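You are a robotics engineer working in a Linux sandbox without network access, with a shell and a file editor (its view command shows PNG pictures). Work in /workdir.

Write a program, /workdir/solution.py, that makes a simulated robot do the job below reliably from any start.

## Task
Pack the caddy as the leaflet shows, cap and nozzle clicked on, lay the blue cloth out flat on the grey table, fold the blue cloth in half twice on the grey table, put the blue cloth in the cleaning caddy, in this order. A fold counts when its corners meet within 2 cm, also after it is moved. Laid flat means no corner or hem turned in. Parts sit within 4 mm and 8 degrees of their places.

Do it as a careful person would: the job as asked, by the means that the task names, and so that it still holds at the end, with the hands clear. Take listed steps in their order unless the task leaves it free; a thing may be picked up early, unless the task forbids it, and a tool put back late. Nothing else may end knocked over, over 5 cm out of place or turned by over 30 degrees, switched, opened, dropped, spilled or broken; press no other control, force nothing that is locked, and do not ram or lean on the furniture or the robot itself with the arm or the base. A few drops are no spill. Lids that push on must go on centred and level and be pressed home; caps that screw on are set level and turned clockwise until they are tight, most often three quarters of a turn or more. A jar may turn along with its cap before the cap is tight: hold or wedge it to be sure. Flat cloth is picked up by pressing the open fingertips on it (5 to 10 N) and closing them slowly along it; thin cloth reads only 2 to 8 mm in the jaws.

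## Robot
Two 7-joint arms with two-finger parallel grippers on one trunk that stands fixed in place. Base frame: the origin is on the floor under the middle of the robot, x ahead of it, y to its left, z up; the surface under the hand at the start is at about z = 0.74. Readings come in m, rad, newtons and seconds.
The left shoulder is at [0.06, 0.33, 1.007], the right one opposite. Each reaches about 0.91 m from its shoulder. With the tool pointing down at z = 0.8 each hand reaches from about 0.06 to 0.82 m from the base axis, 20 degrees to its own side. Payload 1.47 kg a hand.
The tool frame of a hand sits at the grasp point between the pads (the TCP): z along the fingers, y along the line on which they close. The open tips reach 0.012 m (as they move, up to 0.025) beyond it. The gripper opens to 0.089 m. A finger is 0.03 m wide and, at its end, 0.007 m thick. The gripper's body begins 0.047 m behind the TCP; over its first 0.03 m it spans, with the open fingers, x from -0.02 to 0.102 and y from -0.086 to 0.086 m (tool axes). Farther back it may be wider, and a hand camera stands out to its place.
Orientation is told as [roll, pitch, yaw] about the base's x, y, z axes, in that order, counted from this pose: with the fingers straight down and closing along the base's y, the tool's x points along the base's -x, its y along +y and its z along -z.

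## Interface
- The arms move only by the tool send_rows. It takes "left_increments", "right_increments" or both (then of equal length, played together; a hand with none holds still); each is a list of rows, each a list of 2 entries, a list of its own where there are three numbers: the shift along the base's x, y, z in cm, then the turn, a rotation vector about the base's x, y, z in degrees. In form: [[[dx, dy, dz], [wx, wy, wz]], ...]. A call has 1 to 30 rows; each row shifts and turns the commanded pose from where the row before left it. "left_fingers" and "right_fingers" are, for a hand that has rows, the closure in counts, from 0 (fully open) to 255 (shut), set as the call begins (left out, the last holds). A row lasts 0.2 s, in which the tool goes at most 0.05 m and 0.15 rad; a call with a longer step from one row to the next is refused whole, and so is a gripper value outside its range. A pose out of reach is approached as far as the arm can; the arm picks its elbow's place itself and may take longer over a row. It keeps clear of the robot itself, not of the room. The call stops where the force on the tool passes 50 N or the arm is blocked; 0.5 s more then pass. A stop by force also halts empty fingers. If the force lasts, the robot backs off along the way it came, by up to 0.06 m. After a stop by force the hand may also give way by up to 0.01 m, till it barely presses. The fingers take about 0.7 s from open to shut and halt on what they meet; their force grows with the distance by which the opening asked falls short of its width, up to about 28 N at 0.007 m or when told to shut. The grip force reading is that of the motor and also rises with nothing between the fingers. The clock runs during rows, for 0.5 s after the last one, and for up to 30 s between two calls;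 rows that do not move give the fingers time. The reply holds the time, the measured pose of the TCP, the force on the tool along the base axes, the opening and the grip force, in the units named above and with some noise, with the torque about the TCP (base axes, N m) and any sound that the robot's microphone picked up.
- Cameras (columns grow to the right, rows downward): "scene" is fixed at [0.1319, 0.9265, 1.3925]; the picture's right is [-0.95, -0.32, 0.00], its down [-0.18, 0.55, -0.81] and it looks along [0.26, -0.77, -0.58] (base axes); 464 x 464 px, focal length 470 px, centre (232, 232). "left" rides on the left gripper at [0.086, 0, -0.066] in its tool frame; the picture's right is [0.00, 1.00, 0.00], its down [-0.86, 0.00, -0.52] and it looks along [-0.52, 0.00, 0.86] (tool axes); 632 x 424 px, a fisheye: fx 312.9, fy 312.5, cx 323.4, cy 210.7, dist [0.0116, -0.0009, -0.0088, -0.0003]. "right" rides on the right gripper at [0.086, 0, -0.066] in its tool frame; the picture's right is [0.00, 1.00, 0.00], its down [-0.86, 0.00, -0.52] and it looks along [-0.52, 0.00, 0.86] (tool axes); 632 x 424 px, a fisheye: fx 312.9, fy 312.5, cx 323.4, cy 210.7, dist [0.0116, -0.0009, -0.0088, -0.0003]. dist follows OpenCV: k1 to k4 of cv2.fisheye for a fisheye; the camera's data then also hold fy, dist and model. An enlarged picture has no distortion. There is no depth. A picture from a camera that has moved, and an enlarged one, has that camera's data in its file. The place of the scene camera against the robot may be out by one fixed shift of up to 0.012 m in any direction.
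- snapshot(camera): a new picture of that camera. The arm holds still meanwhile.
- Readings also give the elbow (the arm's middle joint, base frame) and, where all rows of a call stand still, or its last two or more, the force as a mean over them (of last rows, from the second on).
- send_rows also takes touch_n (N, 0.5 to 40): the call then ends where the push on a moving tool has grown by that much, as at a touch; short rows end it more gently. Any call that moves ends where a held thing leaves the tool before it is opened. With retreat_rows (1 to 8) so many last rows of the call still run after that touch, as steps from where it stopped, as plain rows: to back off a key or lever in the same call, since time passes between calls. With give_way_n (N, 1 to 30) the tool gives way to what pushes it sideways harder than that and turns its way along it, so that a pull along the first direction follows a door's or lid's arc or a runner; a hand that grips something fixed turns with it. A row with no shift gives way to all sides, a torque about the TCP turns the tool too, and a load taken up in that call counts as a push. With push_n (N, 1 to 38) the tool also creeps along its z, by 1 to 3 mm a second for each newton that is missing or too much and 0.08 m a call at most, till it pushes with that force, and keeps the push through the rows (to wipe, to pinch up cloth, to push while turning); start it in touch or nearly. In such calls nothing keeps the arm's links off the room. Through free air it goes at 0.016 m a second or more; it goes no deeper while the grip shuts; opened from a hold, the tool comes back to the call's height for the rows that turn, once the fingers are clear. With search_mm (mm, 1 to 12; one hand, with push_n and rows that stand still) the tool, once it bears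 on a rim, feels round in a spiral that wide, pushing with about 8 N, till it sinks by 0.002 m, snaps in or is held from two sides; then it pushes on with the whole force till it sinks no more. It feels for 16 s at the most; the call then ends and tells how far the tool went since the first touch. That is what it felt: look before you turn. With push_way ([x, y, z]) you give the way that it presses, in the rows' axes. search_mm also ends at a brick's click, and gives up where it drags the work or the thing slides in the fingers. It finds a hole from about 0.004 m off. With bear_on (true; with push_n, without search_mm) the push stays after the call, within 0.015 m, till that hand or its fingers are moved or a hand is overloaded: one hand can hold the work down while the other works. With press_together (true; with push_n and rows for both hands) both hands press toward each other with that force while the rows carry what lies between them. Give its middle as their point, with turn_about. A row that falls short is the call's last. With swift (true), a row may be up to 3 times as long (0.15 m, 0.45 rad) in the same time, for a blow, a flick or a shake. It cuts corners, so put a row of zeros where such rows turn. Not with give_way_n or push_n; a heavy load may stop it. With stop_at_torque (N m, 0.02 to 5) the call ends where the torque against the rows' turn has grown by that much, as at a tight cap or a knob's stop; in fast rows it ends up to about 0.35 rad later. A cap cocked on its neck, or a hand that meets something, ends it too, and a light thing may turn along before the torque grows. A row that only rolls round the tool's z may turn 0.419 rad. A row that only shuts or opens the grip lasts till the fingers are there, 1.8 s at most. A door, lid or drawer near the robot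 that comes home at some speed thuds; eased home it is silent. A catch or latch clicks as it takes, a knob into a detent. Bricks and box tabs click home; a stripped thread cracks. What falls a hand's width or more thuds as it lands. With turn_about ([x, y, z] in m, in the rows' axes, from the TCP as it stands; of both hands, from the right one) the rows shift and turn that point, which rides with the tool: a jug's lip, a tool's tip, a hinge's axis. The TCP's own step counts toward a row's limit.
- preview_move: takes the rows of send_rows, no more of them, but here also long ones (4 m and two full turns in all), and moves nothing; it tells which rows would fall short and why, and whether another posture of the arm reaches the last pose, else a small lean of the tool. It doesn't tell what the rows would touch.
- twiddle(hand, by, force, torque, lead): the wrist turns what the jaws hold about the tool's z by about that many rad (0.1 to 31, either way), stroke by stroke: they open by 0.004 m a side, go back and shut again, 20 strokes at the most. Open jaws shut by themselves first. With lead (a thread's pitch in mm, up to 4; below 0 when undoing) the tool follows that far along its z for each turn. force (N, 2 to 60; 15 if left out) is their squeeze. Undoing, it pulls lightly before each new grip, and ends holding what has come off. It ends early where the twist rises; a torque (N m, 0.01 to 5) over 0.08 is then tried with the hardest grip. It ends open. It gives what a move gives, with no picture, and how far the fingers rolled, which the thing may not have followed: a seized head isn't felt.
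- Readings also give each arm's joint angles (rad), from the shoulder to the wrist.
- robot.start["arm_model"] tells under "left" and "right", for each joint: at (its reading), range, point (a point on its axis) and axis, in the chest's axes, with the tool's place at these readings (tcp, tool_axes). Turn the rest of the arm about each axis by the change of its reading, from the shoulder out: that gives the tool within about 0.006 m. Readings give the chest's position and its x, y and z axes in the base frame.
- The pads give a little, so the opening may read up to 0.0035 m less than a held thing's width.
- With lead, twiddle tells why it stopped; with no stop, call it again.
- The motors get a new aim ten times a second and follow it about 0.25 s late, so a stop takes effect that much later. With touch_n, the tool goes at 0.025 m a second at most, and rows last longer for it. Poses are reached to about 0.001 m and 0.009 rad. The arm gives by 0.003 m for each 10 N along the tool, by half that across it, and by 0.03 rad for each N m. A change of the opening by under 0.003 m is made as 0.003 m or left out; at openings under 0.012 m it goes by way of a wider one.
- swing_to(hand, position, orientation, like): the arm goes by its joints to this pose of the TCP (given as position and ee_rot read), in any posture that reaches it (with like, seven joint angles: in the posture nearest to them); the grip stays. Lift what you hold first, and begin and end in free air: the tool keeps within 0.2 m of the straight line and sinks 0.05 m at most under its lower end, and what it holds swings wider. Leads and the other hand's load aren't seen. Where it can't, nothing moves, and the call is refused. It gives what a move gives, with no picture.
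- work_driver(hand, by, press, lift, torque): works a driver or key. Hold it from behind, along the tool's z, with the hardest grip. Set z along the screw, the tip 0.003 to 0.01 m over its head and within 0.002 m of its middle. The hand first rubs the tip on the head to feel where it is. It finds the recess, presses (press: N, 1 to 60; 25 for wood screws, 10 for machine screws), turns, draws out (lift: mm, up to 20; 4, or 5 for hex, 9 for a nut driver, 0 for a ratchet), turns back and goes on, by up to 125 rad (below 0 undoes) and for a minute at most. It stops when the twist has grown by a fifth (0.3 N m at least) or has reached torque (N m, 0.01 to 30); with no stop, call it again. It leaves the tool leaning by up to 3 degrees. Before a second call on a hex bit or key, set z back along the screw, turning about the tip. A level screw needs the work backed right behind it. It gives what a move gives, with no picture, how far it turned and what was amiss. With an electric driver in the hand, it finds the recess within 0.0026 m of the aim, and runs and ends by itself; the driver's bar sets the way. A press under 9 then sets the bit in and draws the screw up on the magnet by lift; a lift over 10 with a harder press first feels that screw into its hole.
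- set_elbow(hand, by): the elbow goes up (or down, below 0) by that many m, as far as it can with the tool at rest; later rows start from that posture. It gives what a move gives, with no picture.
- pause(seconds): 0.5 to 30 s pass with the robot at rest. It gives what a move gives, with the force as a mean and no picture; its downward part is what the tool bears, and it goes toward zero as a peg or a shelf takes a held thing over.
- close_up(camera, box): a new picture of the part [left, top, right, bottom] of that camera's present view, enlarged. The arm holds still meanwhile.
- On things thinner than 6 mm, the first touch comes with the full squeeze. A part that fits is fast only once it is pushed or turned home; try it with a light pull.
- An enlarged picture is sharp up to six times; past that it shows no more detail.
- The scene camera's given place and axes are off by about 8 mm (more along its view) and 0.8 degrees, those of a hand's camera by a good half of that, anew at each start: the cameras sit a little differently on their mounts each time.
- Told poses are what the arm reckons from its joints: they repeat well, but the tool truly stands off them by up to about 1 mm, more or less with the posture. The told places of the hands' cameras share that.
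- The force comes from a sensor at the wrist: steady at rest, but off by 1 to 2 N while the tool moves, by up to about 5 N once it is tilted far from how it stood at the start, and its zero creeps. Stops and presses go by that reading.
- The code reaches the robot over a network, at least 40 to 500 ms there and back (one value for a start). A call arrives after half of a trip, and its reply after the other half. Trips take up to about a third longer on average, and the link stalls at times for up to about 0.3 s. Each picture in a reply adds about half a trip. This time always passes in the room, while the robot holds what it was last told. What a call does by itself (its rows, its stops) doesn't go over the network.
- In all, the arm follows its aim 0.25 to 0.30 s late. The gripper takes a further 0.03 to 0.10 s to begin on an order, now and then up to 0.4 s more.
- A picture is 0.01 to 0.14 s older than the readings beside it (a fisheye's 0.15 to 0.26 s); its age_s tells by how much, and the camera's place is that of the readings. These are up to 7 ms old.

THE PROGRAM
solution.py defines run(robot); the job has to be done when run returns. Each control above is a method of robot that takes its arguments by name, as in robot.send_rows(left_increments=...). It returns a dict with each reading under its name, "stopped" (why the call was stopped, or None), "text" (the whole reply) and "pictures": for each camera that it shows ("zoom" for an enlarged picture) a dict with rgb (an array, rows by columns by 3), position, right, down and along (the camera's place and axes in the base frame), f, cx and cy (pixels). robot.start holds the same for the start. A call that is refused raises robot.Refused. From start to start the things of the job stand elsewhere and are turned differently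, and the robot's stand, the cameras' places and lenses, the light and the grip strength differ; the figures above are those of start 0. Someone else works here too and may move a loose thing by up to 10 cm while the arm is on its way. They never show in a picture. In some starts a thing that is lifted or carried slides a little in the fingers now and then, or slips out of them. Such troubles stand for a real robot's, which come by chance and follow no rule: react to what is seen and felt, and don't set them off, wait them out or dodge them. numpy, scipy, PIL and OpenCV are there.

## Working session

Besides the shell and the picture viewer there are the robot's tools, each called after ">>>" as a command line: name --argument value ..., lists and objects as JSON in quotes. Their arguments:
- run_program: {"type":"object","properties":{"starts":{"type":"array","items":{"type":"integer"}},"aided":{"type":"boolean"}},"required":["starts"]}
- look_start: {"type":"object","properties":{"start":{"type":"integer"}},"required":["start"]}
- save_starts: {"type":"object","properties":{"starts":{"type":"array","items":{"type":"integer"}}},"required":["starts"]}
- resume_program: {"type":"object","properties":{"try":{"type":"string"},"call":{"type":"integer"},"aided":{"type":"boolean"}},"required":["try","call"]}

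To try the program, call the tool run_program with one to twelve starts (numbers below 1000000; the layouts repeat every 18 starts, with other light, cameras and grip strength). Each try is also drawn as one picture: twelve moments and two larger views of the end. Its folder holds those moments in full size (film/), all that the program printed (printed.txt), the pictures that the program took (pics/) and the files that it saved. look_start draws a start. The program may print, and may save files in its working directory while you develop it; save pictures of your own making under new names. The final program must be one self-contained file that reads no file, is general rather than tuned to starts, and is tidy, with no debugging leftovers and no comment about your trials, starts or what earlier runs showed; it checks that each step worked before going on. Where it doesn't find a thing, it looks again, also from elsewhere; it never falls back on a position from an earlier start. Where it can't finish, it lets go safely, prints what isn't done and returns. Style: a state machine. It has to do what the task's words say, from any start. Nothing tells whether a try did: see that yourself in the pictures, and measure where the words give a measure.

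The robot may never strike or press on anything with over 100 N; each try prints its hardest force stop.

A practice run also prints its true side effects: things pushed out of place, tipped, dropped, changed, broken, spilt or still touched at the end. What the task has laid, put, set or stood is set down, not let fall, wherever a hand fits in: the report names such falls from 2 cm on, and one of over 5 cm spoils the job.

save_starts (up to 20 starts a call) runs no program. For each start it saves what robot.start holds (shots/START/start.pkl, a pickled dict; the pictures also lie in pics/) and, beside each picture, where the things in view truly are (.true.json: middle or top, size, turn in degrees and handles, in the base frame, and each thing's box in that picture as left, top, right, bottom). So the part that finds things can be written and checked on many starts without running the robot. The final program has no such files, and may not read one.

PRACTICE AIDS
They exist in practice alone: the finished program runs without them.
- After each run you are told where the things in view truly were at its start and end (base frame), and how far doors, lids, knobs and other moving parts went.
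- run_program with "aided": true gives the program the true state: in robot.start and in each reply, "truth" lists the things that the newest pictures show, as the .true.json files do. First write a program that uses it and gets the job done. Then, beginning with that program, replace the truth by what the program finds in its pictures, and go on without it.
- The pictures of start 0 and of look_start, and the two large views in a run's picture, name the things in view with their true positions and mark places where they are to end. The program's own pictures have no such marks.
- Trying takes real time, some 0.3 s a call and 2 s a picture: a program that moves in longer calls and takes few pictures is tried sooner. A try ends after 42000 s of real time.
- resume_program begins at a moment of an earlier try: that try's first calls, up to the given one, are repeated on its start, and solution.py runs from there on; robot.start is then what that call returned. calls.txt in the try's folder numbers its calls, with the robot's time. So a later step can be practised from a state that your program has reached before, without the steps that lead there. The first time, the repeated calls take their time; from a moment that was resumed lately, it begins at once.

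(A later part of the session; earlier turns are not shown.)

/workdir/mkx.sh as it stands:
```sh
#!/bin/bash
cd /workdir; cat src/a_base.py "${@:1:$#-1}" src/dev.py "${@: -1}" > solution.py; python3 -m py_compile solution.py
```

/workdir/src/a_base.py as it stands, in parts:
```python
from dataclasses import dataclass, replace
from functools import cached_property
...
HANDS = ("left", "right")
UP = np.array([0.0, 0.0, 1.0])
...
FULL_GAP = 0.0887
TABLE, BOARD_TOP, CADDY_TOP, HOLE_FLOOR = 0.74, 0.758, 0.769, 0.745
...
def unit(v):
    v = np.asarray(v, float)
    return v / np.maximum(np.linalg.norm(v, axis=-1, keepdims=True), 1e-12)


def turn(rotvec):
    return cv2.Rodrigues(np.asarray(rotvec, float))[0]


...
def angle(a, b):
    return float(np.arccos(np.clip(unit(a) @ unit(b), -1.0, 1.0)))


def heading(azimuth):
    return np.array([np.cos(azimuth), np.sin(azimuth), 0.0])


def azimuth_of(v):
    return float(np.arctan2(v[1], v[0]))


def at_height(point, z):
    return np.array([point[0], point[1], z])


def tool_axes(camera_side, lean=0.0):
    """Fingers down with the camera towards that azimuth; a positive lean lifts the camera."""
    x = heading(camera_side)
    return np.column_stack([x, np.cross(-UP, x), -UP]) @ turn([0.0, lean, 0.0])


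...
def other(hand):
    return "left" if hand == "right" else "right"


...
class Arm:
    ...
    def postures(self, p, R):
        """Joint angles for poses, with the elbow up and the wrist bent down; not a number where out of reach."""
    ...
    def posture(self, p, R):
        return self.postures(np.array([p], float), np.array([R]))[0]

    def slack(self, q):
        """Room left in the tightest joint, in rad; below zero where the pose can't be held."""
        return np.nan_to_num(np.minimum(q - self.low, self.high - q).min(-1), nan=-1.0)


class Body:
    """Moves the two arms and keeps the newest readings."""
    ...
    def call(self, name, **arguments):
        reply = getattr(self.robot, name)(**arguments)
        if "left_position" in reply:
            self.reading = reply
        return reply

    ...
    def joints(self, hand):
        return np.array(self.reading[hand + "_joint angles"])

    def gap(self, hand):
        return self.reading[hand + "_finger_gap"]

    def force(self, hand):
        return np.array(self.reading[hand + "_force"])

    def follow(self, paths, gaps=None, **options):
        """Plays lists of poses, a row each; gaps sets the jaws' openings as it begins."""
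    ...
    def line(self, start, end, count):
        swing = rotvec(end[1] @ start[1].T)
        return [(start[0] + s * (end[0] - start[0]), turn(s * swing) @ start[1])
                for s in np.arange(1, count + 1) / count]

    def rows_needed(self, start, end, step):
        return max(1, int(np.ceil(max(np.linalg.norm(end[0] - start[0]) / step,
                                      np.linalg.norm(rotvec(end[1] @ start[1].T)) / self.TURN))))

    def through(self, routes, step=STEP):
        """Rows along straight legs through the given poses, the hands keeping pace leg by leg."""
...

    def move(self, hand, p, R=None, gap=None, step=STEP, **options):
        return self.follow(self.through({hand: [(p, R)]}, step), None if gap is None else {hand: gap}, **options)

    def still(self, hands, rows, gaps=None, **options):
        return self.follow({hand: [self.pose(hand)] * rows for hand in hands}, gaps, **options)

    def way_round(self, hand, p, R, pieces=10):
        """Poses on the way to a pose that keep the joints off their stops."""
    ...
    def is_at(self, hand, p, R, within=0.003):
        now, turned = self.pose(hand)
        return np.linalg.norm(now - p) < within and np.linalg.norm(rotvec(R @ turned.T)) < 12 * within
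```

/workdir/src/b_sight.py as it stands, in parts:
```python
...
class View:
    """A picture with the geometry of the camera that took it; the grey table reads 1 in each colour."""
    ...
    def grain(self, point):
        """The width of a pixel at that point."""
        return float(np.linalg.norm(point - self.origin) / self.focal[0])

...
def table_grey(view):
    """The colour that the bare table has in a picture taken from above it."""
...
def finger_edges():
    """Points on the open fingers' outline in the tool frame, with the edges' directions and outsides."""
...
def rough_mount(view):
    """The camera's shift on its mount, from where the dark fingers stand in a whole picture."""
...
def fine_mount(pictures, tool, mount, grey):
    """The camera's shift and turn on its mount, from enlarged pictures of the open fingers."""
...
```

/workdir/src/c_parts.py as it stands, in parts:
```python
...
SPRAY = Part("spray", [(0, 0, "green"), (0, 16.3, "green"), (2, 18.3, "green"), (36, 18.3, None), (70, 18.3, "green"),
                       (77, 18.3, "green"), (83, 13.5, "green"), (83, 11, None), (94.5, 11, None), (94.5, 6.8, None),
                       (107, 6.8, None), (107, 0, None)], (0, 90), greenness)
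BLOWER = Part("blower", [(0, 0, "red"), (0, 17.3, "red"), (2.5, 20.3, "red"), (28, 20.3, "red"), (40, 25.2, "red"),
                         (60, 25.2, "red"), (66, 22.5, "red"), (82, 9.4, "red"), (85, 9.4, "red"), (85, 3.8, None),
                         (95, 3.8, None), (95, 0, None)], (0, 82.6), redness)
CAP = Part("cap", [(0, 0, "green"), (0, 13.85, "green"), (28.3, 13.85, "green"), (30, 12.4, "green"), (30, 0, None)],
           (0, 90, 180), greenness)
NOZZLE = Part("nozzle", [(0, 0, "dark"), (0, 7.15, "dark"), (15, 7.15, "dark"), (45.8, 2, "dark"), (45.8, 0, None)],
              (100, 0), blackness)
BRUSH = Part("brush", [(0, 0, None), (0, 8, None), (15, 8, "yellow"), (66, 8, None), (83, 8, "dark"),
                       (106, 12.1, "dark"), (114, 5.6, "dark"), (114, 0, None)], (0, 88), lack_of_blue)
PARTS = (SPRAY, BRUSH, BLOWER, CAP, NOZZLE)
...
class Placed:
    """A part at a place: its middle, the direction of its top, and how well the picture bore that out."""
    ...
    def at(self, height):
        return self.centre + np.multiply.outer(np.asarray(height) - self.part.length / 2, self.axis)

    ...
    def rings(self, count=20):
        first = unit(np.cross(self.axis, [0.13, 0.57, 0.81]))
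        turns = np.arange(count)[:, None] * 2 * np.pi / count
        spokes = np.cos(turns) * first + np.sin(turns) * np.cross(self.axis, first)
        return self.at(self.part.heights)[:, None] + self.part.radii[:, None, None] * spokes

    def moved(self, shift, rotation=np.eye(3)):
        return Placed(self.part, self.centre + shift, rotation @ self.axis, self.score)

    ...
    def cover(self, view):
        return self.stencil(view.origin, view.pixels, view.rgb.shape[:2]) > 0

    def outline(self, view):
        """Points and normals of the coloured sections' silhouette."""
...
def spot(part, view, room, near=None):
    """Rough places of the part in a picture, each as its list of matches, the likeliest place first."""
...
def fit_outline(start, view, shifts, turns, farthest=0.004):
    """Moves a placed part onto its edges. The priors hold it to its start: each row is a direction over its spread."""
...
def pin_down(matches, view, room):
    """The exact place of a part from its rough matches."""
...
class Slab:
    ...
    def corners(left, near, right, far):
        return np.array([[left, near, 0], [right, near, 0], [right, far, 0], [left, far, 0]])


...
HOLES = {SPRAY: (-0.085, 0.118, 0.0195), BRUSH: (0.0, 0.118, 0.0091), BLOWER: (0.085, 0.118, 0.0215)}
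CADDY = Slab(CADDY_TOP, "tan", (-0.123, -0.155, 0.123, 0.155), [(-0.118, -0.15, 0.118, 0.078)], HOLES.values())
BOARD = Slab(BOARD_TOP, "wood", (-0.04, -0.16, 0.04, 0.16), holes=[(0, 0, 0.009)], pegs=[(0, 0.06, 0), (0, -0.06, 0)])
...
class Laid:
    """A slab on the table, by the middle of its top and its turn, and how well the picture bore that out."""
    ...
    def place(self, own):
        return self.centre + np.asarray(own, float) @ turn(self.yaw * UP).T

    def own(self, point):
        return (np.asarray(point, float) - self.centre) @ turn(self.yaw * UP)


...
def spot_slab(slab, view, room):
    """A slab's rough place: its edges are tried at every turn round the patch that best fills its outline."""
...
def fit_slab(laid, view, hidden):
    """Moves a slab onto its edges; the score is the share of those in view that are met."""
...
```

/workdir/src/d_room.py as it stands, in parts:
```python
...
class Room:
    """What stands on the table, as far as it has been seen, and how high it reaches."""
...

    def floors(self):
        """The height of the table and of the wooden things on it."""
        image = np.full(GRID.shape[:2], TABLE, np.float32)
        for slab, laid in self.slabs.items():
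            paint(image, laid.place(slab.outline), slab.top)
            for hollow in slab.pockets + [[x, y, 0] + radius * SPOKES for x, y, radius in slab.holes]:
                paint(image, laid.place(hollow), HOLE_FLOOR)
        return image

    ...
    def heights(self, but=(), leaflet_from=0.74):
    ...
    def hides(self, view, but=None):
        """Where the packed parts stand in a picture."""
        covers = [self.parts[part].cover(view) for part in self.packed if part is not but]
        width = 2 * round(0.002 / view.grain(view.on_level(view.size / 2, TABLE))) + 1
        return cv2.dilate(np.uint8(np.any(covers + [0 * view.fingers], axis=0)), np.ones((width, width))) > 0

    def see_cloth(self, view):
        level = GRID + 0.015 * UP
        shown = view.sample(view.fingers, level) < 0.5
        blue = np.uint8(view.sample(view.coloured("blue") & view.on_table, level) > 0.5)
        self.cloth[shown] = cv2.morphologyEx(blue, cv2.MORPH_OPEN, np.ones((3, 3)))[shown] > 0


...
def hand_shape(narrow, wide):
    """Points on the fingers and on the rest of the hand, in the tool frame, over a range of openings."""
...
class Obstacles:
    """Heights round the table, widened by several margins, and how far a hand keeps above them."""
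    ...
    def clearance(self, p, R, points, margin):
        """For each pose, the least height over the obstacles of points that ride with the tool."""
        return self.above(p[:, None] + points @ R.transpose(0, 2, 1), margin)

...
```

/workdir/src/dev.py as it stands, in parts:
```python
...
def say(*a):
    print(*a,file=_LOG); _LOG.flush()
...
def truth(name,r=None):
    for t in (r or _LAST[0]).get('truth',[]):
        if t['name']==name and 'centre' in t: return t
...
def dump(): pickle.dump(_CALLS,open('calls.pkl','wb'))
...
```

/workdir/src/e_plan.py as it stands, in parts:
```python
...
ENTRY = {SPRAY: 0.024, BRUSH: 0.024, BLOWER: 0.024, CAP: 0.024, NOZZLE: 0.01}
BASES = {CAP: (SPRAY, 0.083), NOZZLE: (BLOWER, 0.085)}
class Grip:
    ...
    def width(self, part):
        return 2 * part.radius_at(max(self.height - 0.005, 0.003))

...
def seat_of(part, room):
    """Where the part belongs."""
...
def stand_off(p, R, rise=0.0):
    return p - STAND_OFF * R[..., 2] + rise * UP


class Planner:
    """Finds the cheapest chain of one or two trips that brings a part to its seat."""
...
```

```bash
cd /workdir; cat >> src/b_sight.py <<'EOF'


class Cameras:
    """The two hand cameras, with what has been learnt about how they sit and what colour they give."""

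    def __init__(self, body):
        self.body, self.mounts, self.greys, self.lenses = body, {}, {}, {}

    def calibrate(self, hand):
        """Needs open fingers over the table; gives the whole view that it began with."""
        picture, tool = self.picture(hand), self.body.pose(hand)
        grey = table_grey(View(picture))
        mount = rough_mount(View(picture, tool, grey=grey))
        self.lenses[hand] = View(picture, tool, mount, grey)
        fingers = np.split(tool[0] + finger_edges()[0] @ tool[1].T, 2)
        mount, met = fine_mount([self.picture(hand, finger, 0.004) for finger in fingers], tool, mount, grey)
        self.mounts[hand], self.greys[hand], self.lenses[hand] = mount, grey, View(picture, tool, mount, grey)
        return self.lenses[hand], met

    def picture(self, hand, points=None, margin=0.0):
        """The whole picture, or an enlarged one of those points with a margin round them."""
        if points is not None:
            lens, (p, R) = self.lenses[hand], self.body.pose(hand)
            points = lens.tool[0] + (np.reshape(points, (-1, 3)) - p) @ R @ lens.tool[1].T
            pixels = np.clip(lens.pixels(points), 0, lens.size)
            half = max(np.ptp(pixels, axis=0).max() / 2 + margin / lens.grain(points.mean(0)), 45)
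            if half < lens.size[1] / 2:
                middle = np.clip((pixels.min(0) + pixels.max(0)) / 2, half, lens.size - half)
                box = [int(edge) for edge in np.r_[middle - half, middle - half] + [0, 0, int(2 * half), int(2 * half)]]
                return self.body.call("close_up", camera=hand, box=box)["pictures"]["zoom"]
        return self.body.call("snapshot", camera=hand)["pictures"][hand]

    def look(self, hand, points=None, margin=0.02):
        return View(self.picture(hand, points, margin), self.body.pose(hand), self.mounts[hand], self.greys[hand],
                    self.body.gap(hand))
EOF
cat > src/g_pack.py <<'EOF'


# ---------------------------------------------------------------- moving about

class GiveUp(Exception):
    """The job can't be finished; the message says why."""


def overhead(x, y, z=1.16):
    """The pose that has the hand's camera look straight down on that point."""
    R = tool_axes(0.0, np.radians(31))
    return np.array([x, y, z]) - R @ [0.086, 0, -0.066], R


SIDE = {"left": 1, "right": -1}
PARKED = {hand: (np.array([0.25, 0.64 * side, 1.02]), tool_axes(0.6 * side)) for hand, side in SIDE.items()}
LOOKOUTS = [(0.42, 0.33), (0.58, 0.2), (0.34, 0.0), (0.42, -0.4), (0.58, -0.15), (0.34, 0.47), (0.52, 0.5), (0.5, -0.58)]


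class Worker:
    """What every stage of the job needs: safe travel, looking round, and a count of attempts."""

    def __init__(self, robot):
        self.body = Body(robot)
        self.cameras = Cameras(self.body)
        self.room = Room([arm.shoulder for arm in self.body.arms.values()])
        self.attempts = Counter()

    def attempt(self, what, limit):
        self.attempts[what] += 1
        if self.attempts[what] > limit:
            raise GiveUp(f"could not {what}")
        return self.attempts[what]

    def route(self, hand, p, R, obstacles, load=None, headroom=0.02):
        """Poses from here to there, raised wherever the hand or its load would pass too close over something."""
        way = [self.body.pose(hand)] + self.body.way_round(hand, p, R, 12)
        places, turns = (np.array(column) for column in zip(*way))
        points = np.concatenate(hand_shape(0.03, max(self.body.gap(hand), 0.03) if load is not None else FULL_GAP))
        points = points if load is None else np.r_[points, load]
        lifts = np.maximum(headroom - obstacles.clearance(places, turns, points, 0.02), 0)
        lifts = np.max([np.roll(np.pad(lifts, 1), by) for by in (-1, 0, 1)], axis=0)[1:-1]
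        return list(zip(places + lifts[:, None] * UP, turns)) + [(p, R)]

    def travel(self, goals, load=None, but=(), gaps=None):
        """Takes hands to poses clear of everything known, and tells whether they got there."""
        goals = {hand: goal for hand, goal in goals.items() if not self.body.is_at(hand, *goal)}
        if goals:
            obstacles = Obstacles(self.room.heights(but))
            paths = {hand: self.body.rows_along(hand, self.route(hand, *goal, obstacles, load)) + [goal] * 2
                     for hand, goal in goals.items()}
            if self.body.follow(paths, gaps)["stopped"]:
                return False
        for hand, goal in goals.items():
            if not self.body.is_at(hand, *goal, 0.005):
                self.body.move(hand, *goal)
        return all(self.body.is_at(hand, *goal, 0.005) for hand, goal in goals.items())

    def park(self, hand):
        if not self.body.is_at(hand, *PARKED[hand], 0.03):
            self.travel({hand: PARKED[hand]}, gaps={hand: FULL_GAP})

    def look_down_on(self, x, y):
        hand = "left" if y >= 0 else "right"
        if SIDE[hand] * self.body.at(other(hand))[1] > -0.3 or abs(y) < 0.1:
            self.park(other(hand))
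        self.travel({hand: overhead(x, y)}, gaps={hand: FULL_GAP})
        return self.cameras.look(hand)

    def see_slab(self, slab, view):
        """Finds the caddy or the board anew in a wide view; what is packed in the caddy moves with it."""
        rough = spot_slab(slab, view, self.room)
        laid = fit_slab(rough, view, self.room.hides(view))
        if rough.score > 0.45 and laid.score > 0.55:
            self.room.lay(laid)
        return rough.score > 0.45 and laid.score > 0.55

    def see_parts(self, view):
        """Notes where the loose parts are; where two seem to be in one place, the better match has it."""
        sightings = [matches[0] for part in PARTS if part not in self.room.packed
                     for matches in spot(part, view, self.room)[:3]]
        seen = {}
        for placed in sorted(sightings, key=lambda placed: self.room.doubt(placed) - placed.score):
            apart = all(np.linalg.norm((placed.centre - known.centre)[:2]) > 0.022 for known in seen.values())
            if placed.part not in seen and apart and placed.score - self.room.doubt(placed) > 0.3:
                seen[placed.part] = placed
        self.room.parts.update(seen)
        return sightings


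# ---------------------------------------------------------------- packing the caddy

class Packer(Worker):
    """The states that take the five parts to their places, in the leaflet's order."""

    def __init__(self, robot):
        super().__init__(robot)
        self.part = self.trip = self.held = None
        self.failed, self.false_leads = [], []

    def look_round(self):
        """Learns how the cameras sit and finds the caddy, the board, the parts and the cloth."""
        self.travel({hand: overhead(0.57, 0.22 * side) for hand, side in SIDE.items()}, gaps=dict.fromkeys(HANDS, FULL_GAP))
        far = {hand: self.cameras.calibrate(hand)[0] for hand in HANDS}
        self.travel({"left": overhead(*LOOKOUTS[0]), "right": overhead(*LOOKOUTS[3])})
        near = {hand: self.cameras.look(hand) for hand in HANDS}
        for slab, hand in ((CADDY, "right"), (BOARD, "left")):
            any(self.see_slab(slab, view) for view in (near[hand], far[hand], far[other(hand)]))
        for view in (*near.values(), *far.values()):
            self.room.see_cloth(view)
        self.see_parts(far["left"])
        self.see_parts(near["left"])
        return self.next_part if CADDY in self.room.slabs else self.find_caddy

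    def find_caddy(self):
        x, y = LOOKOUTS[(2 + self.attempt("find the caddy", 6)) % len(LOOKOUTS)]
        return self.next_part if self.see_slab(CADDY, self.look_down_on(x, y)) else self.find_caddy

    def next_part(self):
        part = next((part for part in PARTS if part not in self.room.packed), None)
        if part is not self.part:
            self.part, self.failed, self.false_leads = part, [], []
        if part is None:
            return self.after_packing
        return self.reach_for_part if part is SPRAY and part in self.room.parts else self.find_part

    def find_part(self):
        """Looks from above, first near where the part was last seen and then from elsewhere."""
        last = self.room.parts.get(self.part)
        near = np.array(LOOKOUTS[0]) if last is None else last.centre[:2]
        self.attempt(f"find the {self.part.name}", 8)
        for x, y in sorted(LOOKOUTS, key=lambda lookout: np.linalg.norm(lookout - near)):
            view = self.look_down_on(x, y)
            self.see_slab(BOARD if y > 0 else CADDY, view)
            self.room.see_cloth(view)
            leads = [placed for placed in self.see_parts(view) if placed.part is self.part and
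                     all(np.linalg.norm((placed.centre - lead)[:2]) > 0.02 for lead in self.false_leads)]
            if leads:
                self.room.parts[self.part] = max(
                    leads, key=lambda placed: placed.score - min(np.linalg.norm(placed.centre[:2] - near), 0.3))
                return self.reach_for_part
        self.false_leads = []
        return self.find_part

    def see_part(self, hand, expected):
        """The exact place of the part, looked for where it should be and then in the whole view."""
        for points in (expected.rings(), None):
            view = self.cameras.look(hand, points, 0.025)
            places = [pin_down(matches, view, self.room) for matches in spot(self.part, view, self.room, expected.centre)[:3]]
            best = max(places, key=lambda placed: placed.score, default=None)
            if best is not None and best.score > 0.42:
                if BOARD in self.room.slabs and points is not None:
                    laid = fit_slab(self.room.slabs[BOARD], view, best.cover(view))
                    self.room.slabs[BOARD] = laid if laid.score > 0.5 else self.room.slabs[BOARD]
                return best if points is not None else replace(best, score=0.0)
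        return None

    def plan(self):
        patience = 1 - min(self.attempts[f"move the {self.part.name} on"], 3) / 3
        return Planner(self.body, self.room, self.part, self.failed).plan(self.room.parts[self.part], patience)

    def reach_for_part(self):
        """Brings a hand before the part and has a close look; goes on when the plan still holds after it."""
        self.attempt(f"reach the {self.part.name}", 16)
        expected, trip = self.room.parts[self.part], self.plan()
        if trip is None:
            hand = "left" if expected.centre[1] > 0 else "right"
            goal = self.viewpoint(hand, expected.centre)
        else:
            hand, goal = trip.hand, (stand_off(trip.pick.p, trip.pick.R), trip.pick.R)
        self.park(other(hand))
        if not self.travel({hand: goal}, gaps={hand: FULL_GAP}) and trip is not None:
            self.failed.append((hand, trip.pick.p, trip.pick.R))
            return self.reach_for_part
        seen = self.see_part(hand, expected)
        if seen is None:
            self.false_leads.append(expected.centre)
            return self.find_part
        self.room.parts[self.part] = seen
        if self.is_seated(seen) and self.part not in BASES:
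            self.room.packed.add(self.part)
            return self.next_part
        self.trip = self.plan()
        if self.trip is None:
            return self.make_room
        pick = self.trip.pick
        ready = seen.score and self.trip.hand == hand and self.body.is_at(hand, stand_off(pick.p, pick.R), pick.R, 0.035)
        return self.grasp_part if ready else self.reach_for_part

    def viewpoint(self, hand, point):
        """An easy pose from which the hand's camera has that point in the middle of its picture."""
        arm = self.body.arms[hand]
        R = np.array([tool_axes(azimuth, lean) for azimuth in np.arange(12) * np.pi / 6 for lean in (0.15, 0.5)])
        p = point - 0.12 * R[..., 2]
        q = arm.postures(p, R)
        best = np.argmax(np.minimum(arm.slack(q), 0.4) - 0.02 * np.nansum(np.abs(q - self.body.joints(hand)), axis=1))
        return p[best], R[best]

    def make_room(self):
        """Pushes the board a little away from a part that lies too close to it for a finger."""
        placed, board = self.room.parts[self.part], self.room.slabs.get(BOARD)
        self.attempt(f"get at the {self.part.name}", 3)
        if board is None or (np.abs(board.own(placed.centre)[:2]) > BOARD.outline[2, :2] + 0.05).any():
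            return self.find_part
        x, y, _ = board.own(placed.centre)
        obstacles, arm = Obstacles(self.room.heights()), self.body.arms["left"]
        ways = list(product((-1, 1), (0.025, 0.05), (0, np.pi)))
        along = np.array([y + way * (placed.part.length / 2 + apart) for way, apart, _ in ways])
        p = np.array([at_height(board.place([np.sign(x) * 0.056, own, 0]), TABLE + 0.032) for own in along])
        R = np.array([tool_axes(board.yaw + np.pi / 2 + flip) for _, _, flip in ways])
        clear = obstacles.clearance(p, R, np.concatenate(hand_shape(0, 0)), 0.0025) > 0
        merit = np.minimum(arm.slack(arm.postures(p, R)), 0.3) - np.abs(along - y) + clear - 5 * np.abs(along) ** 2
        p, R, push = p[merit.argmax()], R[merit.argmax()], -np.sign(x) * heading(board.yaw)
        self.park("right")
        self.travel({"left": (p + 0.035 * UP, R)}, gaps={"left": 0})
        if not self.body.move("left", p, R, step=0.005, touch_n=4)["stopped"]:
            self.body.move("left", p + 0.026 * push, R, step=0.005, touch_n=15)
        self.body.follow(self.body.through({"left": [(p, R), (p + 0.06 * UP, R)]}))
        return self.find_part

    def is_seated(self, placed):
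        seat = seat_of(placed.part, self.room)
        return np.linalg.norm(placed.centre - seat.centre) < 0.005 and angle(placed.axis, seat.axis) < 0.12

    def holds_part(self):
        return abs(self.body.gap(self.trip.hand) - self.trip.grip.width(self.part) + 0.002) < 0.005

    def grasp_part(self):
        hand, pick, placed = self.trip.hand, self.trip.pick, self.room.parts[self.part]
        self.attempt(f"pick up the {self.part.name}", 9)
        before = pick.p - 0.03 * pick.R[:, 2]
        self.body.follow(self.body.through({hand: [(stand_off(pick.p, pick.R), pick.R), (before, None)]}, 0.015),
                         {hand: pick.opening})
        self.body.move(hand, pick.p, pick.R, step=0.005, touch_n=4)
        if self.body.is_at(hand, pick.p, pick.R, 0.0025):
            self.body.still([hand], 1, {hand: 0})
            if self.holds_part():
                p, R = self.body.pose(hand)
                self.held = Placed(self.part, (placed.centre - p) @ R * [1, 0, 1], unit(placed.axis @ R * [1, 0, 1]))
                return self.carry_part
        self.failed.append((hand, pick.p, pick.R))
        self.let_go(hand, pick.opening)
        return self.reach_for_part

    def let_go(self, hand, opening):
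        p, R = self.body.pose(hand)
        self.body.still([hand], 1, {hand: opening})
        self.body.follow(self.body.through({hand: [(p - 0.03 * R[:, 2], R), (stand_off(p, R, 0.01), R)]}, 0.015))

    def in_hand(self):
        p, R = self.body.pose(self.trip.hand)
        return Placed(self.part, p + R @ self.held.centre, R @ self.held.axis)

    def pose_for(self, target, R):
        """The tool pose, turned as little as may be from R, that has the held part at the target."""
        axis = R @ self.held.axis
        R = turn(unit(np.cross(axis, target.axis)) * angle(axis, target.axis)) @ R
        return target.centre - R @ self.held.centre, R

    def carry_part(self):
        trip, hand = self.trip, self.trip.hand
        self.attempt(f"carry the {self.part.name}", 14)
        p, R = self.pose_for(trip.target, trip.place.R)
        goal = stand_off(p, R, ENTRY[self.part] + 0.02) if trip.final else p + 0.03 * UP
        arrived = self.travel({hand: (goal, R)}, self.held.rings(8).reshape(-1, 3), but=(self.part,))
        if not self.holds_part():
            return self.part_dropped
        if not arrived:
            self.failed.append((hand, trip.place.p, trip.place.R))
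            return self.replan_carry
        return self.aim_part if trip.final else self.set_part_down

    def replan_carry(self):
        self.trip = Planner(self.body, self.room, self.part, self.failed).onward(self.trip)
        if self.trip is None:
            raise GiveUp(f"found nowhere to put the {self.part.name}")
        return self.carry_part

    def part_dropped(self):
        self.room.parts[self.part], self.false_leads = self.in_hand(), []
        return self.find_part

    def feel_down(self, hand, p, R):
        """Lowers the hand towards a pose till it meets something, and tells how far above the pose that was."""
        self.body.move(hand, p, R, step=0.003, touch_n=3)
        return self.body.at(hand)[2] - p[2]

    def set_part_down(self):
        hand, target = self.trip.hand, self.trip.target
        self.attempts[f"move the {self.part.name} on"] += 1
        p, R = self.pose_for(target, self.trip.place.R)
        self.body.move(hand, p + 0.012 * UP, R, step=0.01)
        self.feel_down(hand, p - 0.002 * UP, R)
        self.room.parts[self.part] = self.in_hand()
        self.let_go(hand, self.trip.place.opening)
        return self.reach_for_part

    def see_held(self, view):
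        """Finds how the part sits in the fingers by now: it can only have slid and turned along the pads."""
        (p, R), expected = view.tool, self.in_hand()
        seen = fit_outline(expected, view, R.T / [[0.003], [0.0004], [0.003]],
                           np.array([R[:, 1] / 0.005, np.cross(expected.axis, R[:, 1]) / 0.05]), 0.005)
        return seen

    def see_seat(self, view):
        """Finds the caddy, or the bottle that takes the part, where it was expected."""
        hidden = self.room.hides(view) | self.in_hand().cover(view)
        laid = fit_slab(self.room.slabs[CADDY], view, hidden)
        if laid.score > 0.55:
            self.room.lay(laid)
        if self.part not in BASES:
            return laid.score > 0.55
        base = fit_outline(self.room.parts[BASES[self.part][0]], view, UP[None] / 0.0005, np.eye(3)[:2] / 0.01)
        if base.score > 0.5:
            self.room.parts[base.part] = base
        return base.score > 0.5

    def aim_part(self):
        """Looks at the part in the hand and at its seat, which may have been moved meanwhile."""
        hand, seat = self.trip.hand, seat_of(self.part, self.room)
        view = self.cameras.look(hand, np.concatenate([seat.rings(), self.in_hand().rings()]), 0.035)
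        self.see_held(view)
        if self.see_seat(view):
            return self.seat_part
        self.attempt(f"see where the {self.part.name} goes", 4)
        self.body.move(hand, self.body.at(hand) + 0.08 * UP)
        self.see_slab(CADDY, self.cameras.look(hand))
        return self.replan_carry

    def seat_part(self):
        hand, seat = self.trip.hand, seat_of(self.part, self.room)
        p, R = self.pose_for(seat, self.trip.place.R)
        above = p + (ENTRY[self.part] + 0.004) * UP
        self.body.follow(self.body.through({hand: [(above + 0.008 * UP, R), (above, None), (above, None)]}, 0.02))
        if not self.holds_part():
            return self.part_dropped
        if self.feel_down(hand, p - 0.002 * UP, R) > 0.6 * ENTRY[self.part] + 0.002:
            self.body.still([hand], 3, push_n=8, search_mm=5, push_way=[0, 0, -1])
        if self.part in BASES:
            self.body.still([hand], 5, push_n=36, push_way=[0, 0, -1])
            self.body.still([hand], 2, push_n=2, push_way=[0, 0, -1])
        self.room.parts[self.part] = self.in_hand()
        self.let_go(hand, self.trip.place.opening)
        return self.check_seat

    def check_seat(self):
        hand, seat = self.trip.hand, seat_of(self.part, self.room)
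        self.body.still([hand], 4, {hand: FULL_GAP})
        view = self.cameras.look(hand, seat.rings(), 0.04)
        laid = fit_slab(self.room.slabs[CADDY], view, self.room.hides(view) | seat.cover(view))
        if laid.score > 0.55:
            self.room.lay(laid)
        seen = fit_outline(seat_of(self.part, self.room), view, np.eye(3) / 0.003, np.eye(3)[:2] / 0.03)
        if seen.score > 0.4 and self.is_seated(seen):
            self.room.parts[self.part] = seen
            self.room.packed.add(self.part)
            return self.next_part
        return self.reach_for_part
EOF
python3 - <<'EOF'
s=open('src/a_base.py').read()
s=s.replace("from dataclasses import","from collections import Counter\nfrom dataclasses import")
s=s.replace('''    def move(self, hand, p''','''    def rows_along(self, hand, poses, step=STEP):
        """Rows at an even pace along a chain of poses, keeping its sharp corners."""
        poses = [self.pose(hand)] + poses
        path, kept = [], poses[0]
        for pose, after in zip(poses[1:], poses[2:] + [None]):
            straight = after is not None and angle(pose[0] - kept[0], after[0] - pose[0]) < 0.5
            if not (straight and self.rows_needed(kept, after, step) == 1) and not np.allclose(pose[0], kept[0], atol=1e-6):
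                path, kept = path + self.line(kept, pose, self.rows_needed(kept, pose, step)), pose
        return path

    def move(self, hand, p''')
open('src/a_base.py','w').write(s)
s=open('src/d_room.py').read()
s=s.replace('''    def floors(self):''','''    def lay(self, laid):
        """Notes a slab's new place; the packed parts go along with the caddy."""
        old = self.slabs.get(laid.slab)
        for part in self.packed if laid.slab is CADDY else ():
            placed = self.parts[part]
            shift = laid.place(old.own(placed.centre)) - placed.centre
            self.parts[part] = placed.moved(shift * [1, 1, 0], turn((laid.yaw - old.yaw) * UP))
        self.slabs[laid.slab] = laid

    def doubt(self, placed):
        """How much it counts against a sighting that it is far from where the part was last seen, or from the board."""
        known = self.parts.get(placed.part, self.slabs.get(BOARD))
        return 0.0 if known is None else 0.6 * min(np.linalg.norm((placed.centre - known.centre)[:2]), 0.4) ** 1.5

    def floors(self):''')
open('src/d_room.py','w').write(s)
s=open('src/e_plan.py').read()
s+='''
    def onward(self, trip):
        """A new end for a trip whose part is in the hand already."""
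        ends = [(self.seat, 0.0, self.seats[trip.hand, trip.grip])]
        stopovers = self.stopovers()
        if stopovers:
            holds = self.holds(trip.hand, trip.grip, [target for target, _ in stopovers], self.obstacles)
            ends += [(*stopover, places) for stopover, places in zip(stopovers, holds)]
        here = replace(trip.pick, q=self.body.joints(trip.hand))
        trips = [self.trip(trip.hand, trip.grip, [here], places, target, cost) for target, cost, places in ends]
        return min((trip for trip in trips if trip), key=lambda trip: trip.cost, default=None)
'''
open('src/e_plan.py','w').write(s)
EOF
cat > src/dev2.py <<'EOF'

# ---- dev wrappers
TN={SPRAY:'screen spray',BLOWER:'air blower',CAP:'spray cap',NOZZLE:'blower nozzle',BRUSH:'keyboard brush'}
def mm(v): return np.round(1000*np.asarray(v),1)
def err(p):
    t=truth(TN[p.part]) if p is not None else None
    if p is None: return 'None'
    return '%s s%.2f %s t%.1f'%(p.part.name,p.score,p.centre,np.degrees(p.tilt))+(' ERR%s T%d'%(mm(p.centre-t['centre']),t['tilt']) if t else '')
_VIEWS=[]
def wrap(cls,name,after):
    f=getattr(cls,name)
    def g(self,*a,**k):
        r=f(self,*a,**k); after(self,r,*a,**k); return r
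    g.__name__=name; setattr(cls,name,g)
def hold(h): return 'az%d ln%d c%.2f o%d'%(np.degrees(azimuth_of(np.cross(UP,h.R[:,1])))%360,np.degrees(np.arctan2(h.R[2,0],-h.R[2,2])),h.cost,1000*h.opening)
def trip(t): return 'NO PLAN' if t is None else '%s g%d/%d %.2f: %s > %s'%(t.hand,np.degrees(t.grip.slant),1000*t.grip.height,t.cost,hold(t.pick),hold(t.place))+(' FINAL' if t.final else ' @%.2f,%.2f'%tuple(t.target.centre[:2]))
wrap(Packer,'plan',lambda s,r:say('      plan',trip(r)))
wrap(Packer,'see_part',lambda s,r,*a:say('      see',err(r)))
wrap(Packer,'see_held',lambda s,r,v:say('      held nominal',err(s.in_hand()),'| fit',err(r),'d_tool',mm((r.centre-s.in_hand().centre)@v.tool[1]),'dang %.1f'%np.degrees(angle(r.axis,s.in_hand().axis))))
def _seat(s,r,v):
    t=truth('cleaning caddy'); l=s.room.slabs[CADDY]; line='      seat %s caddy s%.2f'%(r,l.score)
    if t and s.part in HOLES: line+=' hole ERR%s'%mm(l.place([*HOLES[s.part][:2],0])-Laid(CADDY,at_height(t['centre'],.769),np.radians(t['yaw'])).place([*HOLES[s.part][:2],0]))
    if s.part in BASES: line+=' base '+err(s.room.parts[BASES[s.part][0]])
    say(line)
wrap(Packer,'see_seat',_seat)
wrap(Packer,'feel_down',lambda s,r,h,*a:say('      down %.1f'%(1000*r),'F',s.body.force(h)))
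wrap(Packer,'is_seated',lambda s,r,p:say('      seated',r,err(p),'off',mm(p.centre-seat_of(p.part,s.room).centre)) if np.linalg.norm(p.centre-seat_of(p.part,s.room).centre)<.05 else None)
wrap(Worker,'see_slab',lambda s,r,slab,v:say('      slab',slab.colour,r,*([s.room.slabs[slab].centre,round(np.degrees(s.room.slabs[slab].yaw)),'%.2f'%s.room.slabs[slab].score] if r else [])))
wrap(Worker,'see_parts',lambda s,r,v:say('      parts',' | '.join(err(p) for k,p in s.room.parts.items() if k not in s.room.packed)))
wrap(Cameras,'calibrate',lambda s,r,h:say('      calib',h,mm(s.mounts[h][:3]),np.degrees(s.mounts[h][3:]).round(2),'met %.2f'%r[1],s.greys[h]))
def _travel(s,r,goals,*a,**k):
    for h,(p,R) in goals.items():
        if not r: say('      NOT ARRIVED',h,mm(s.body.at(h)-p),'q',s.body.joints(h),'want',s.body.arms[h].posture(p,R))
wrap(Worker,'travel',_travel)
def _look(s,v,h,*a,**k): _VIEWS.append((_N[0],h,v.tool,v.gap,s.mounts[h],s.greys[h],_LAST[0].get('truth')))
wrap(Cameras,'look',_look)
def drive(job,state):
    try:
        while state:
            h=job.trip.hand if getattr(job,'trip',None) else 'left'; b=job.body
            say('#%d t=%.1f real=%.0f %s %s | %s %s gap %.1f'%(_N[0],b.reading['time_s'],time.time()-_T0,state.__name__.upper(),getattr(job.part,'name',''),h[0],b.at(h),1000*b.gap(h)))
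            state=state()
    except GiveUp as e: say('GIVEUP',e); print('GIVEUP',e)
    finally: pickle.dump(_VIEWS,open('views.pkl','wb'))
EOF
cat > exp/p1.py <<'EOF'
def experiment(robot):
    class J(Packer):
        def after_packing(self):
            for h in HANDS: self.park(h)
    j=J(robot); drive(j,j.look_round); print('packed',[p.name for p in PARTS if p in j.room.packed],'t=%.0f'%j.body.reading['time_s'])
EOF
cat > mkp.sh <<'EOF'
#!/bin/bash
cd /workdir; cat src/a_base.py src/b_*.py src/c_parts.py src/d_room.py src/e_*.py src/f_*.py src/g_*.py src/h_*.py src/dev.py src/dev2.py "$@" 2>/dev/null > solution.py; python3 -m py_compile solution.py
EOF
chmod +x mkp.sh; ./mkp.sh exp/p1.py
```

```text
(no output)
```

>>> run_program --starts '[0,3,7]' --aided true

```text
start 0: the program ran to its end; ended at 316 s after 112 calls; force stops 0; side effects: none; picture: runs/021_start0/film.png
truly, at the start (base frame, m): cleaning caddy middle [0.472, -0.429, 0.755], turned 90.0 degrees; screen spray middle [0.522, 0.172, 0.758], turned -156.0 degrees; keyboard brush middle [0.402, 0.252, 0.802], turned -66.0 degrees; air blower middle [0.544, 0.315, 0.805], turned 124.0 degrees; spray cap middle [0.347, 0.208, 0.773], turned 173.0 degrees; blower nozzle middle [0.436, 0.308, 0.764], turned -93.0 degrees; blue cloth middle [0.446, -0.007, 0.761], its own corners [[0.474, 0.104, 0.741], [0.386, -0.002, 0.741], [0.39, -0.12, 0.741], [0.54, 0.032, 0.744]], 24% lying open; grey table top [0.595, -0.085, 0.74], turned 90.0 degrees; cleaning caddy top [0.508, -0.429, 0.745], turned 90.0 degrees; parts board middle [0.402, 0.252, 0.753], turned -66.0 degrees
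truly, at the end (base frame, m): cleaning caddy middle [0.472, -0.429, 0.755], turned 90.0 degrees; screen spray middle [0.353, -0.514, 0.798], turned -180.0 degrees; keyboard brush middle [0.402, 0.252, 0.802], turned -66.0 degrees; air blower middle [0.544, 0.315, 0.805], turned 124.0 degrees; spray cap middle [0.347, 0.208, 0.773], turned 173.0 degrees; blower nozzle middle [0.436, 0.308, 0.764], turned -93.0 degrees; blue cloth middle [0.446, -0.007, 0.761], its own corners [[0.474, 0.104, 0.741], [0.386, -0.002, 0.741], [0.39, -0.12, 0.741], [0.54, 0.032, 0.744]], 24% lying open; grey table top [0.595, -0.085, 0.74], turned 90.0 degrees; cleaning caddy top [0.508, -0.43, 0.745], turned 90.0 degrees; parts board middle [0.402, 0.252, 0.753], turned -66.0 degrees
truly, parts that move: cardboard file first side low ear turns from 90 (shut) to 0 (open) degrees: 0 at the start, 0 to 0 on the way, 0 at the end; cardboard file low outer wall turns from 90 (shut) to 0 (open) degrees: 0 at the start, 0 to 0 on the way, 0 at the end; cardboard file second side low ear turns from 90 (shut) to 0 (open) degrees: 0 at the start, 0 to 0 on the way, 0 at the end; cardboard file low wall top turns from 90 (shut) to 0 (open) degrees: -0 at the start, -0 to -0 on the way, -0 at the end
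GIVEUP could not find the spray
packed [] t=316

start 3: the program ran to its end; ended at 528 s after 170 calls; force stops 0; side effects: none; picture: runs/021_start3/film.png
truly, at the start (base frame, m): cleaning caddy middle [0.467, -0.447, 0.755], turned 127.0 degrees; screen spray middle [0.473, 0.212, 0.811], turned 85.0 degrees; keyboard brush middle [0.42, 0.249, 0.802], turned -102.0 degrees; air blower middle [0.56, 0.236, 0.805], turned -67.0 degrees; spray cap middle [0.302, 0.248, 0.773], turned 34.0 degrees; blower nozzle middle [0.343, 0.19, 0.746], turned -178.0 degrees; blue cloth middle [0.359, -0.024, 0.76], its own corners [[0.404, 0.068, 0.741], [0.307, 0.009, 0.741], [0.276, -0.135, 0.741], [0.471, -0.032, 0.741]], 25% lying open; grey table top [0.595, -0.085, 0.74], turned 90.0 degrees; cleaning caddy top [0.496, -0.425, 0.745], turned 127.0 degrees; parts board middle [0.42, 0.249, 0.753], turned -102.0 degrees
truly, at the end (base frame, m): cleaning caddy middle [0.467, -0.447, 0.755], turned 127.0 degrees; screen spray middle [0.424, -0.586, 0.798], turned -6.0 degrees; keyboard brush middle [0.434, -0.474, 0.755], turned 5.0 degrees; air blower middle [0.56, 0.236, 0.805], turned -67.0 degrees; spray cap middle [0.302, 0.248, 0.773], turned 34.0 degrees; blower nozzle middle [0.343, 0.19, 0.746], turned -178.0 degrees; blue cloth middle [0.359, -0.024, 0.76], its own corners [[0.404, 0.068, 0.741], [0.307, 0.009, 0.741], [0.276, -0.135, 0.741], [0.471, -0.032, 0.741]], 25% lying open; grey table top [0.595, -0.085, 0.74], turned 90.0 degrees; cleaning caddy top [0.496, -0.426, 0.745], turned 127.0 degrees; teal t-shirt middle [0.813, -0.486, 0.776], its own corners (two of the hem, then the upper outer ends) [[0.734, -0.49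, 0.745], [0.806, -0.482, 0.745], [0.862, -0.584, 0.745], [0.758, -0.409, 0.745]], the middle of its top edge [0.897, -0.509, 0.749], 20% lying open; returns basket middle [0.81, -0.495, 0.76], turned -90.0 degrees; blue plug middle [0.482, -0.88, 0.746], turned 0.0 degrees; blue plug middle [0.534, -0.888, 0.746], turned 0.0 degrees; green plug middle [0.58, -0.877, 0.746], turned 0.0 degrees
GIVEUP could not find the brush
packed ['spray'] t=526

start 7: the program ran to its end; ended at 154 s after 60 calls; force stops 0; side effects: cc brush is still touched; picture: runs/021_start7/film.png
truly, at the start (base frame, m): cleaning caddy middle [0.426, -0.499, 0.755], turned 35.0 degrees; screen spray middle [0.435, 0.359, 0.811], turned 170.0 degrees; keyboard brush middle [0.53, 0.314, 0.802], turned -101.0 degrees; air blower middle [0.678, 0.253, 0.805], turned 65.0 degrees; spray cap middle [0.376, 0.33, 0.773], turned -13.0 degrees; blower nozzle middle [0.601, 0.265, 0.764], turned 72.0 degrees; blue cloth middle [0.484, -0.026, 0.759], its own corners [[0.514, 0.082, 0.741], [0.456, -0.024, 0.741], [0.409, -0.156, 0.741], [0.592, 0.017, 0.744]], 27% lying open; grey table top [0.595, -0.085, 0.74], turned 90.0 degrees; cleaning caddy top [0.447, -0.529, 0.745], turned 35.0 degrees; parts board middle [0.53, 0.314, 0.753], turned -101.0 degrees; teal t-shirt middle [0.813, -0.485, 0.776], its own corners (two of the hem, then the upper outer ends) [[0.734, -0.49, 0.745], [0.806, -0.482, 0.745], [0.863, -0.584, 0.745], [0.758, -0.409, 0.745]], the middle of its top edge [0.897, -0.508, 0.749], 20% lying open; returns basket middle [0.81, -0.495, 0.76], turned -90.0 degrees
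truly, at the end (base frame, m): cleaning caddy middle [0.427, -0.5, 0.755], turned 35.0 degrees; screen spray middle [0.29, -0.452, 0.798], turned 140.0 degrees; keyboard brush middle [0.291, -0.231, 0.9], turned -108.0 degrees; air blower middle [0.678, 0.253, 0.805], turned 65.0 degrees; spray cap middle [0.376, 0.33, 0.773], turned -13.0 degrees; blower nozzle middle [0.601, 0.265, 0.764], turned 71.0 degrees; blue cloth middle [0.484, -0.026, 0.759], its own corners [[0.514, 0.082, 0.741], [0.456, -0.024, 0.741], [0.409, -0.156, 0.741], [0.592, 0.017, 0.744]], 27% lying open; grey table top [0.595, -0.085, 0.74], turned 90.0 degrees; cleaning caddy top [0.447, -0.529, 0.745], turned 35.0 degrees; blue plug middle [0.482, -0.879, 0.746], turned 0.0 degrees
truly, parts that move: cardboard file low outer wall turns from 90 (shut) to 0 (open) degrees: 0 at the start, 0 to 0 on the way, 0 at the end; cardboard file low wall top turns from 90 (shut) to 0 (open) degrees: -0 at the start, -0 to -0 on the way, -0 at the end; cardboard file low inner wall turns from 90 (shut) to 0 (open) degrees: -0 at the start, -0 to -0 on the way, -0 at the end
GIVEUP could not carry the brush
packed ['spray'] t=154
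```

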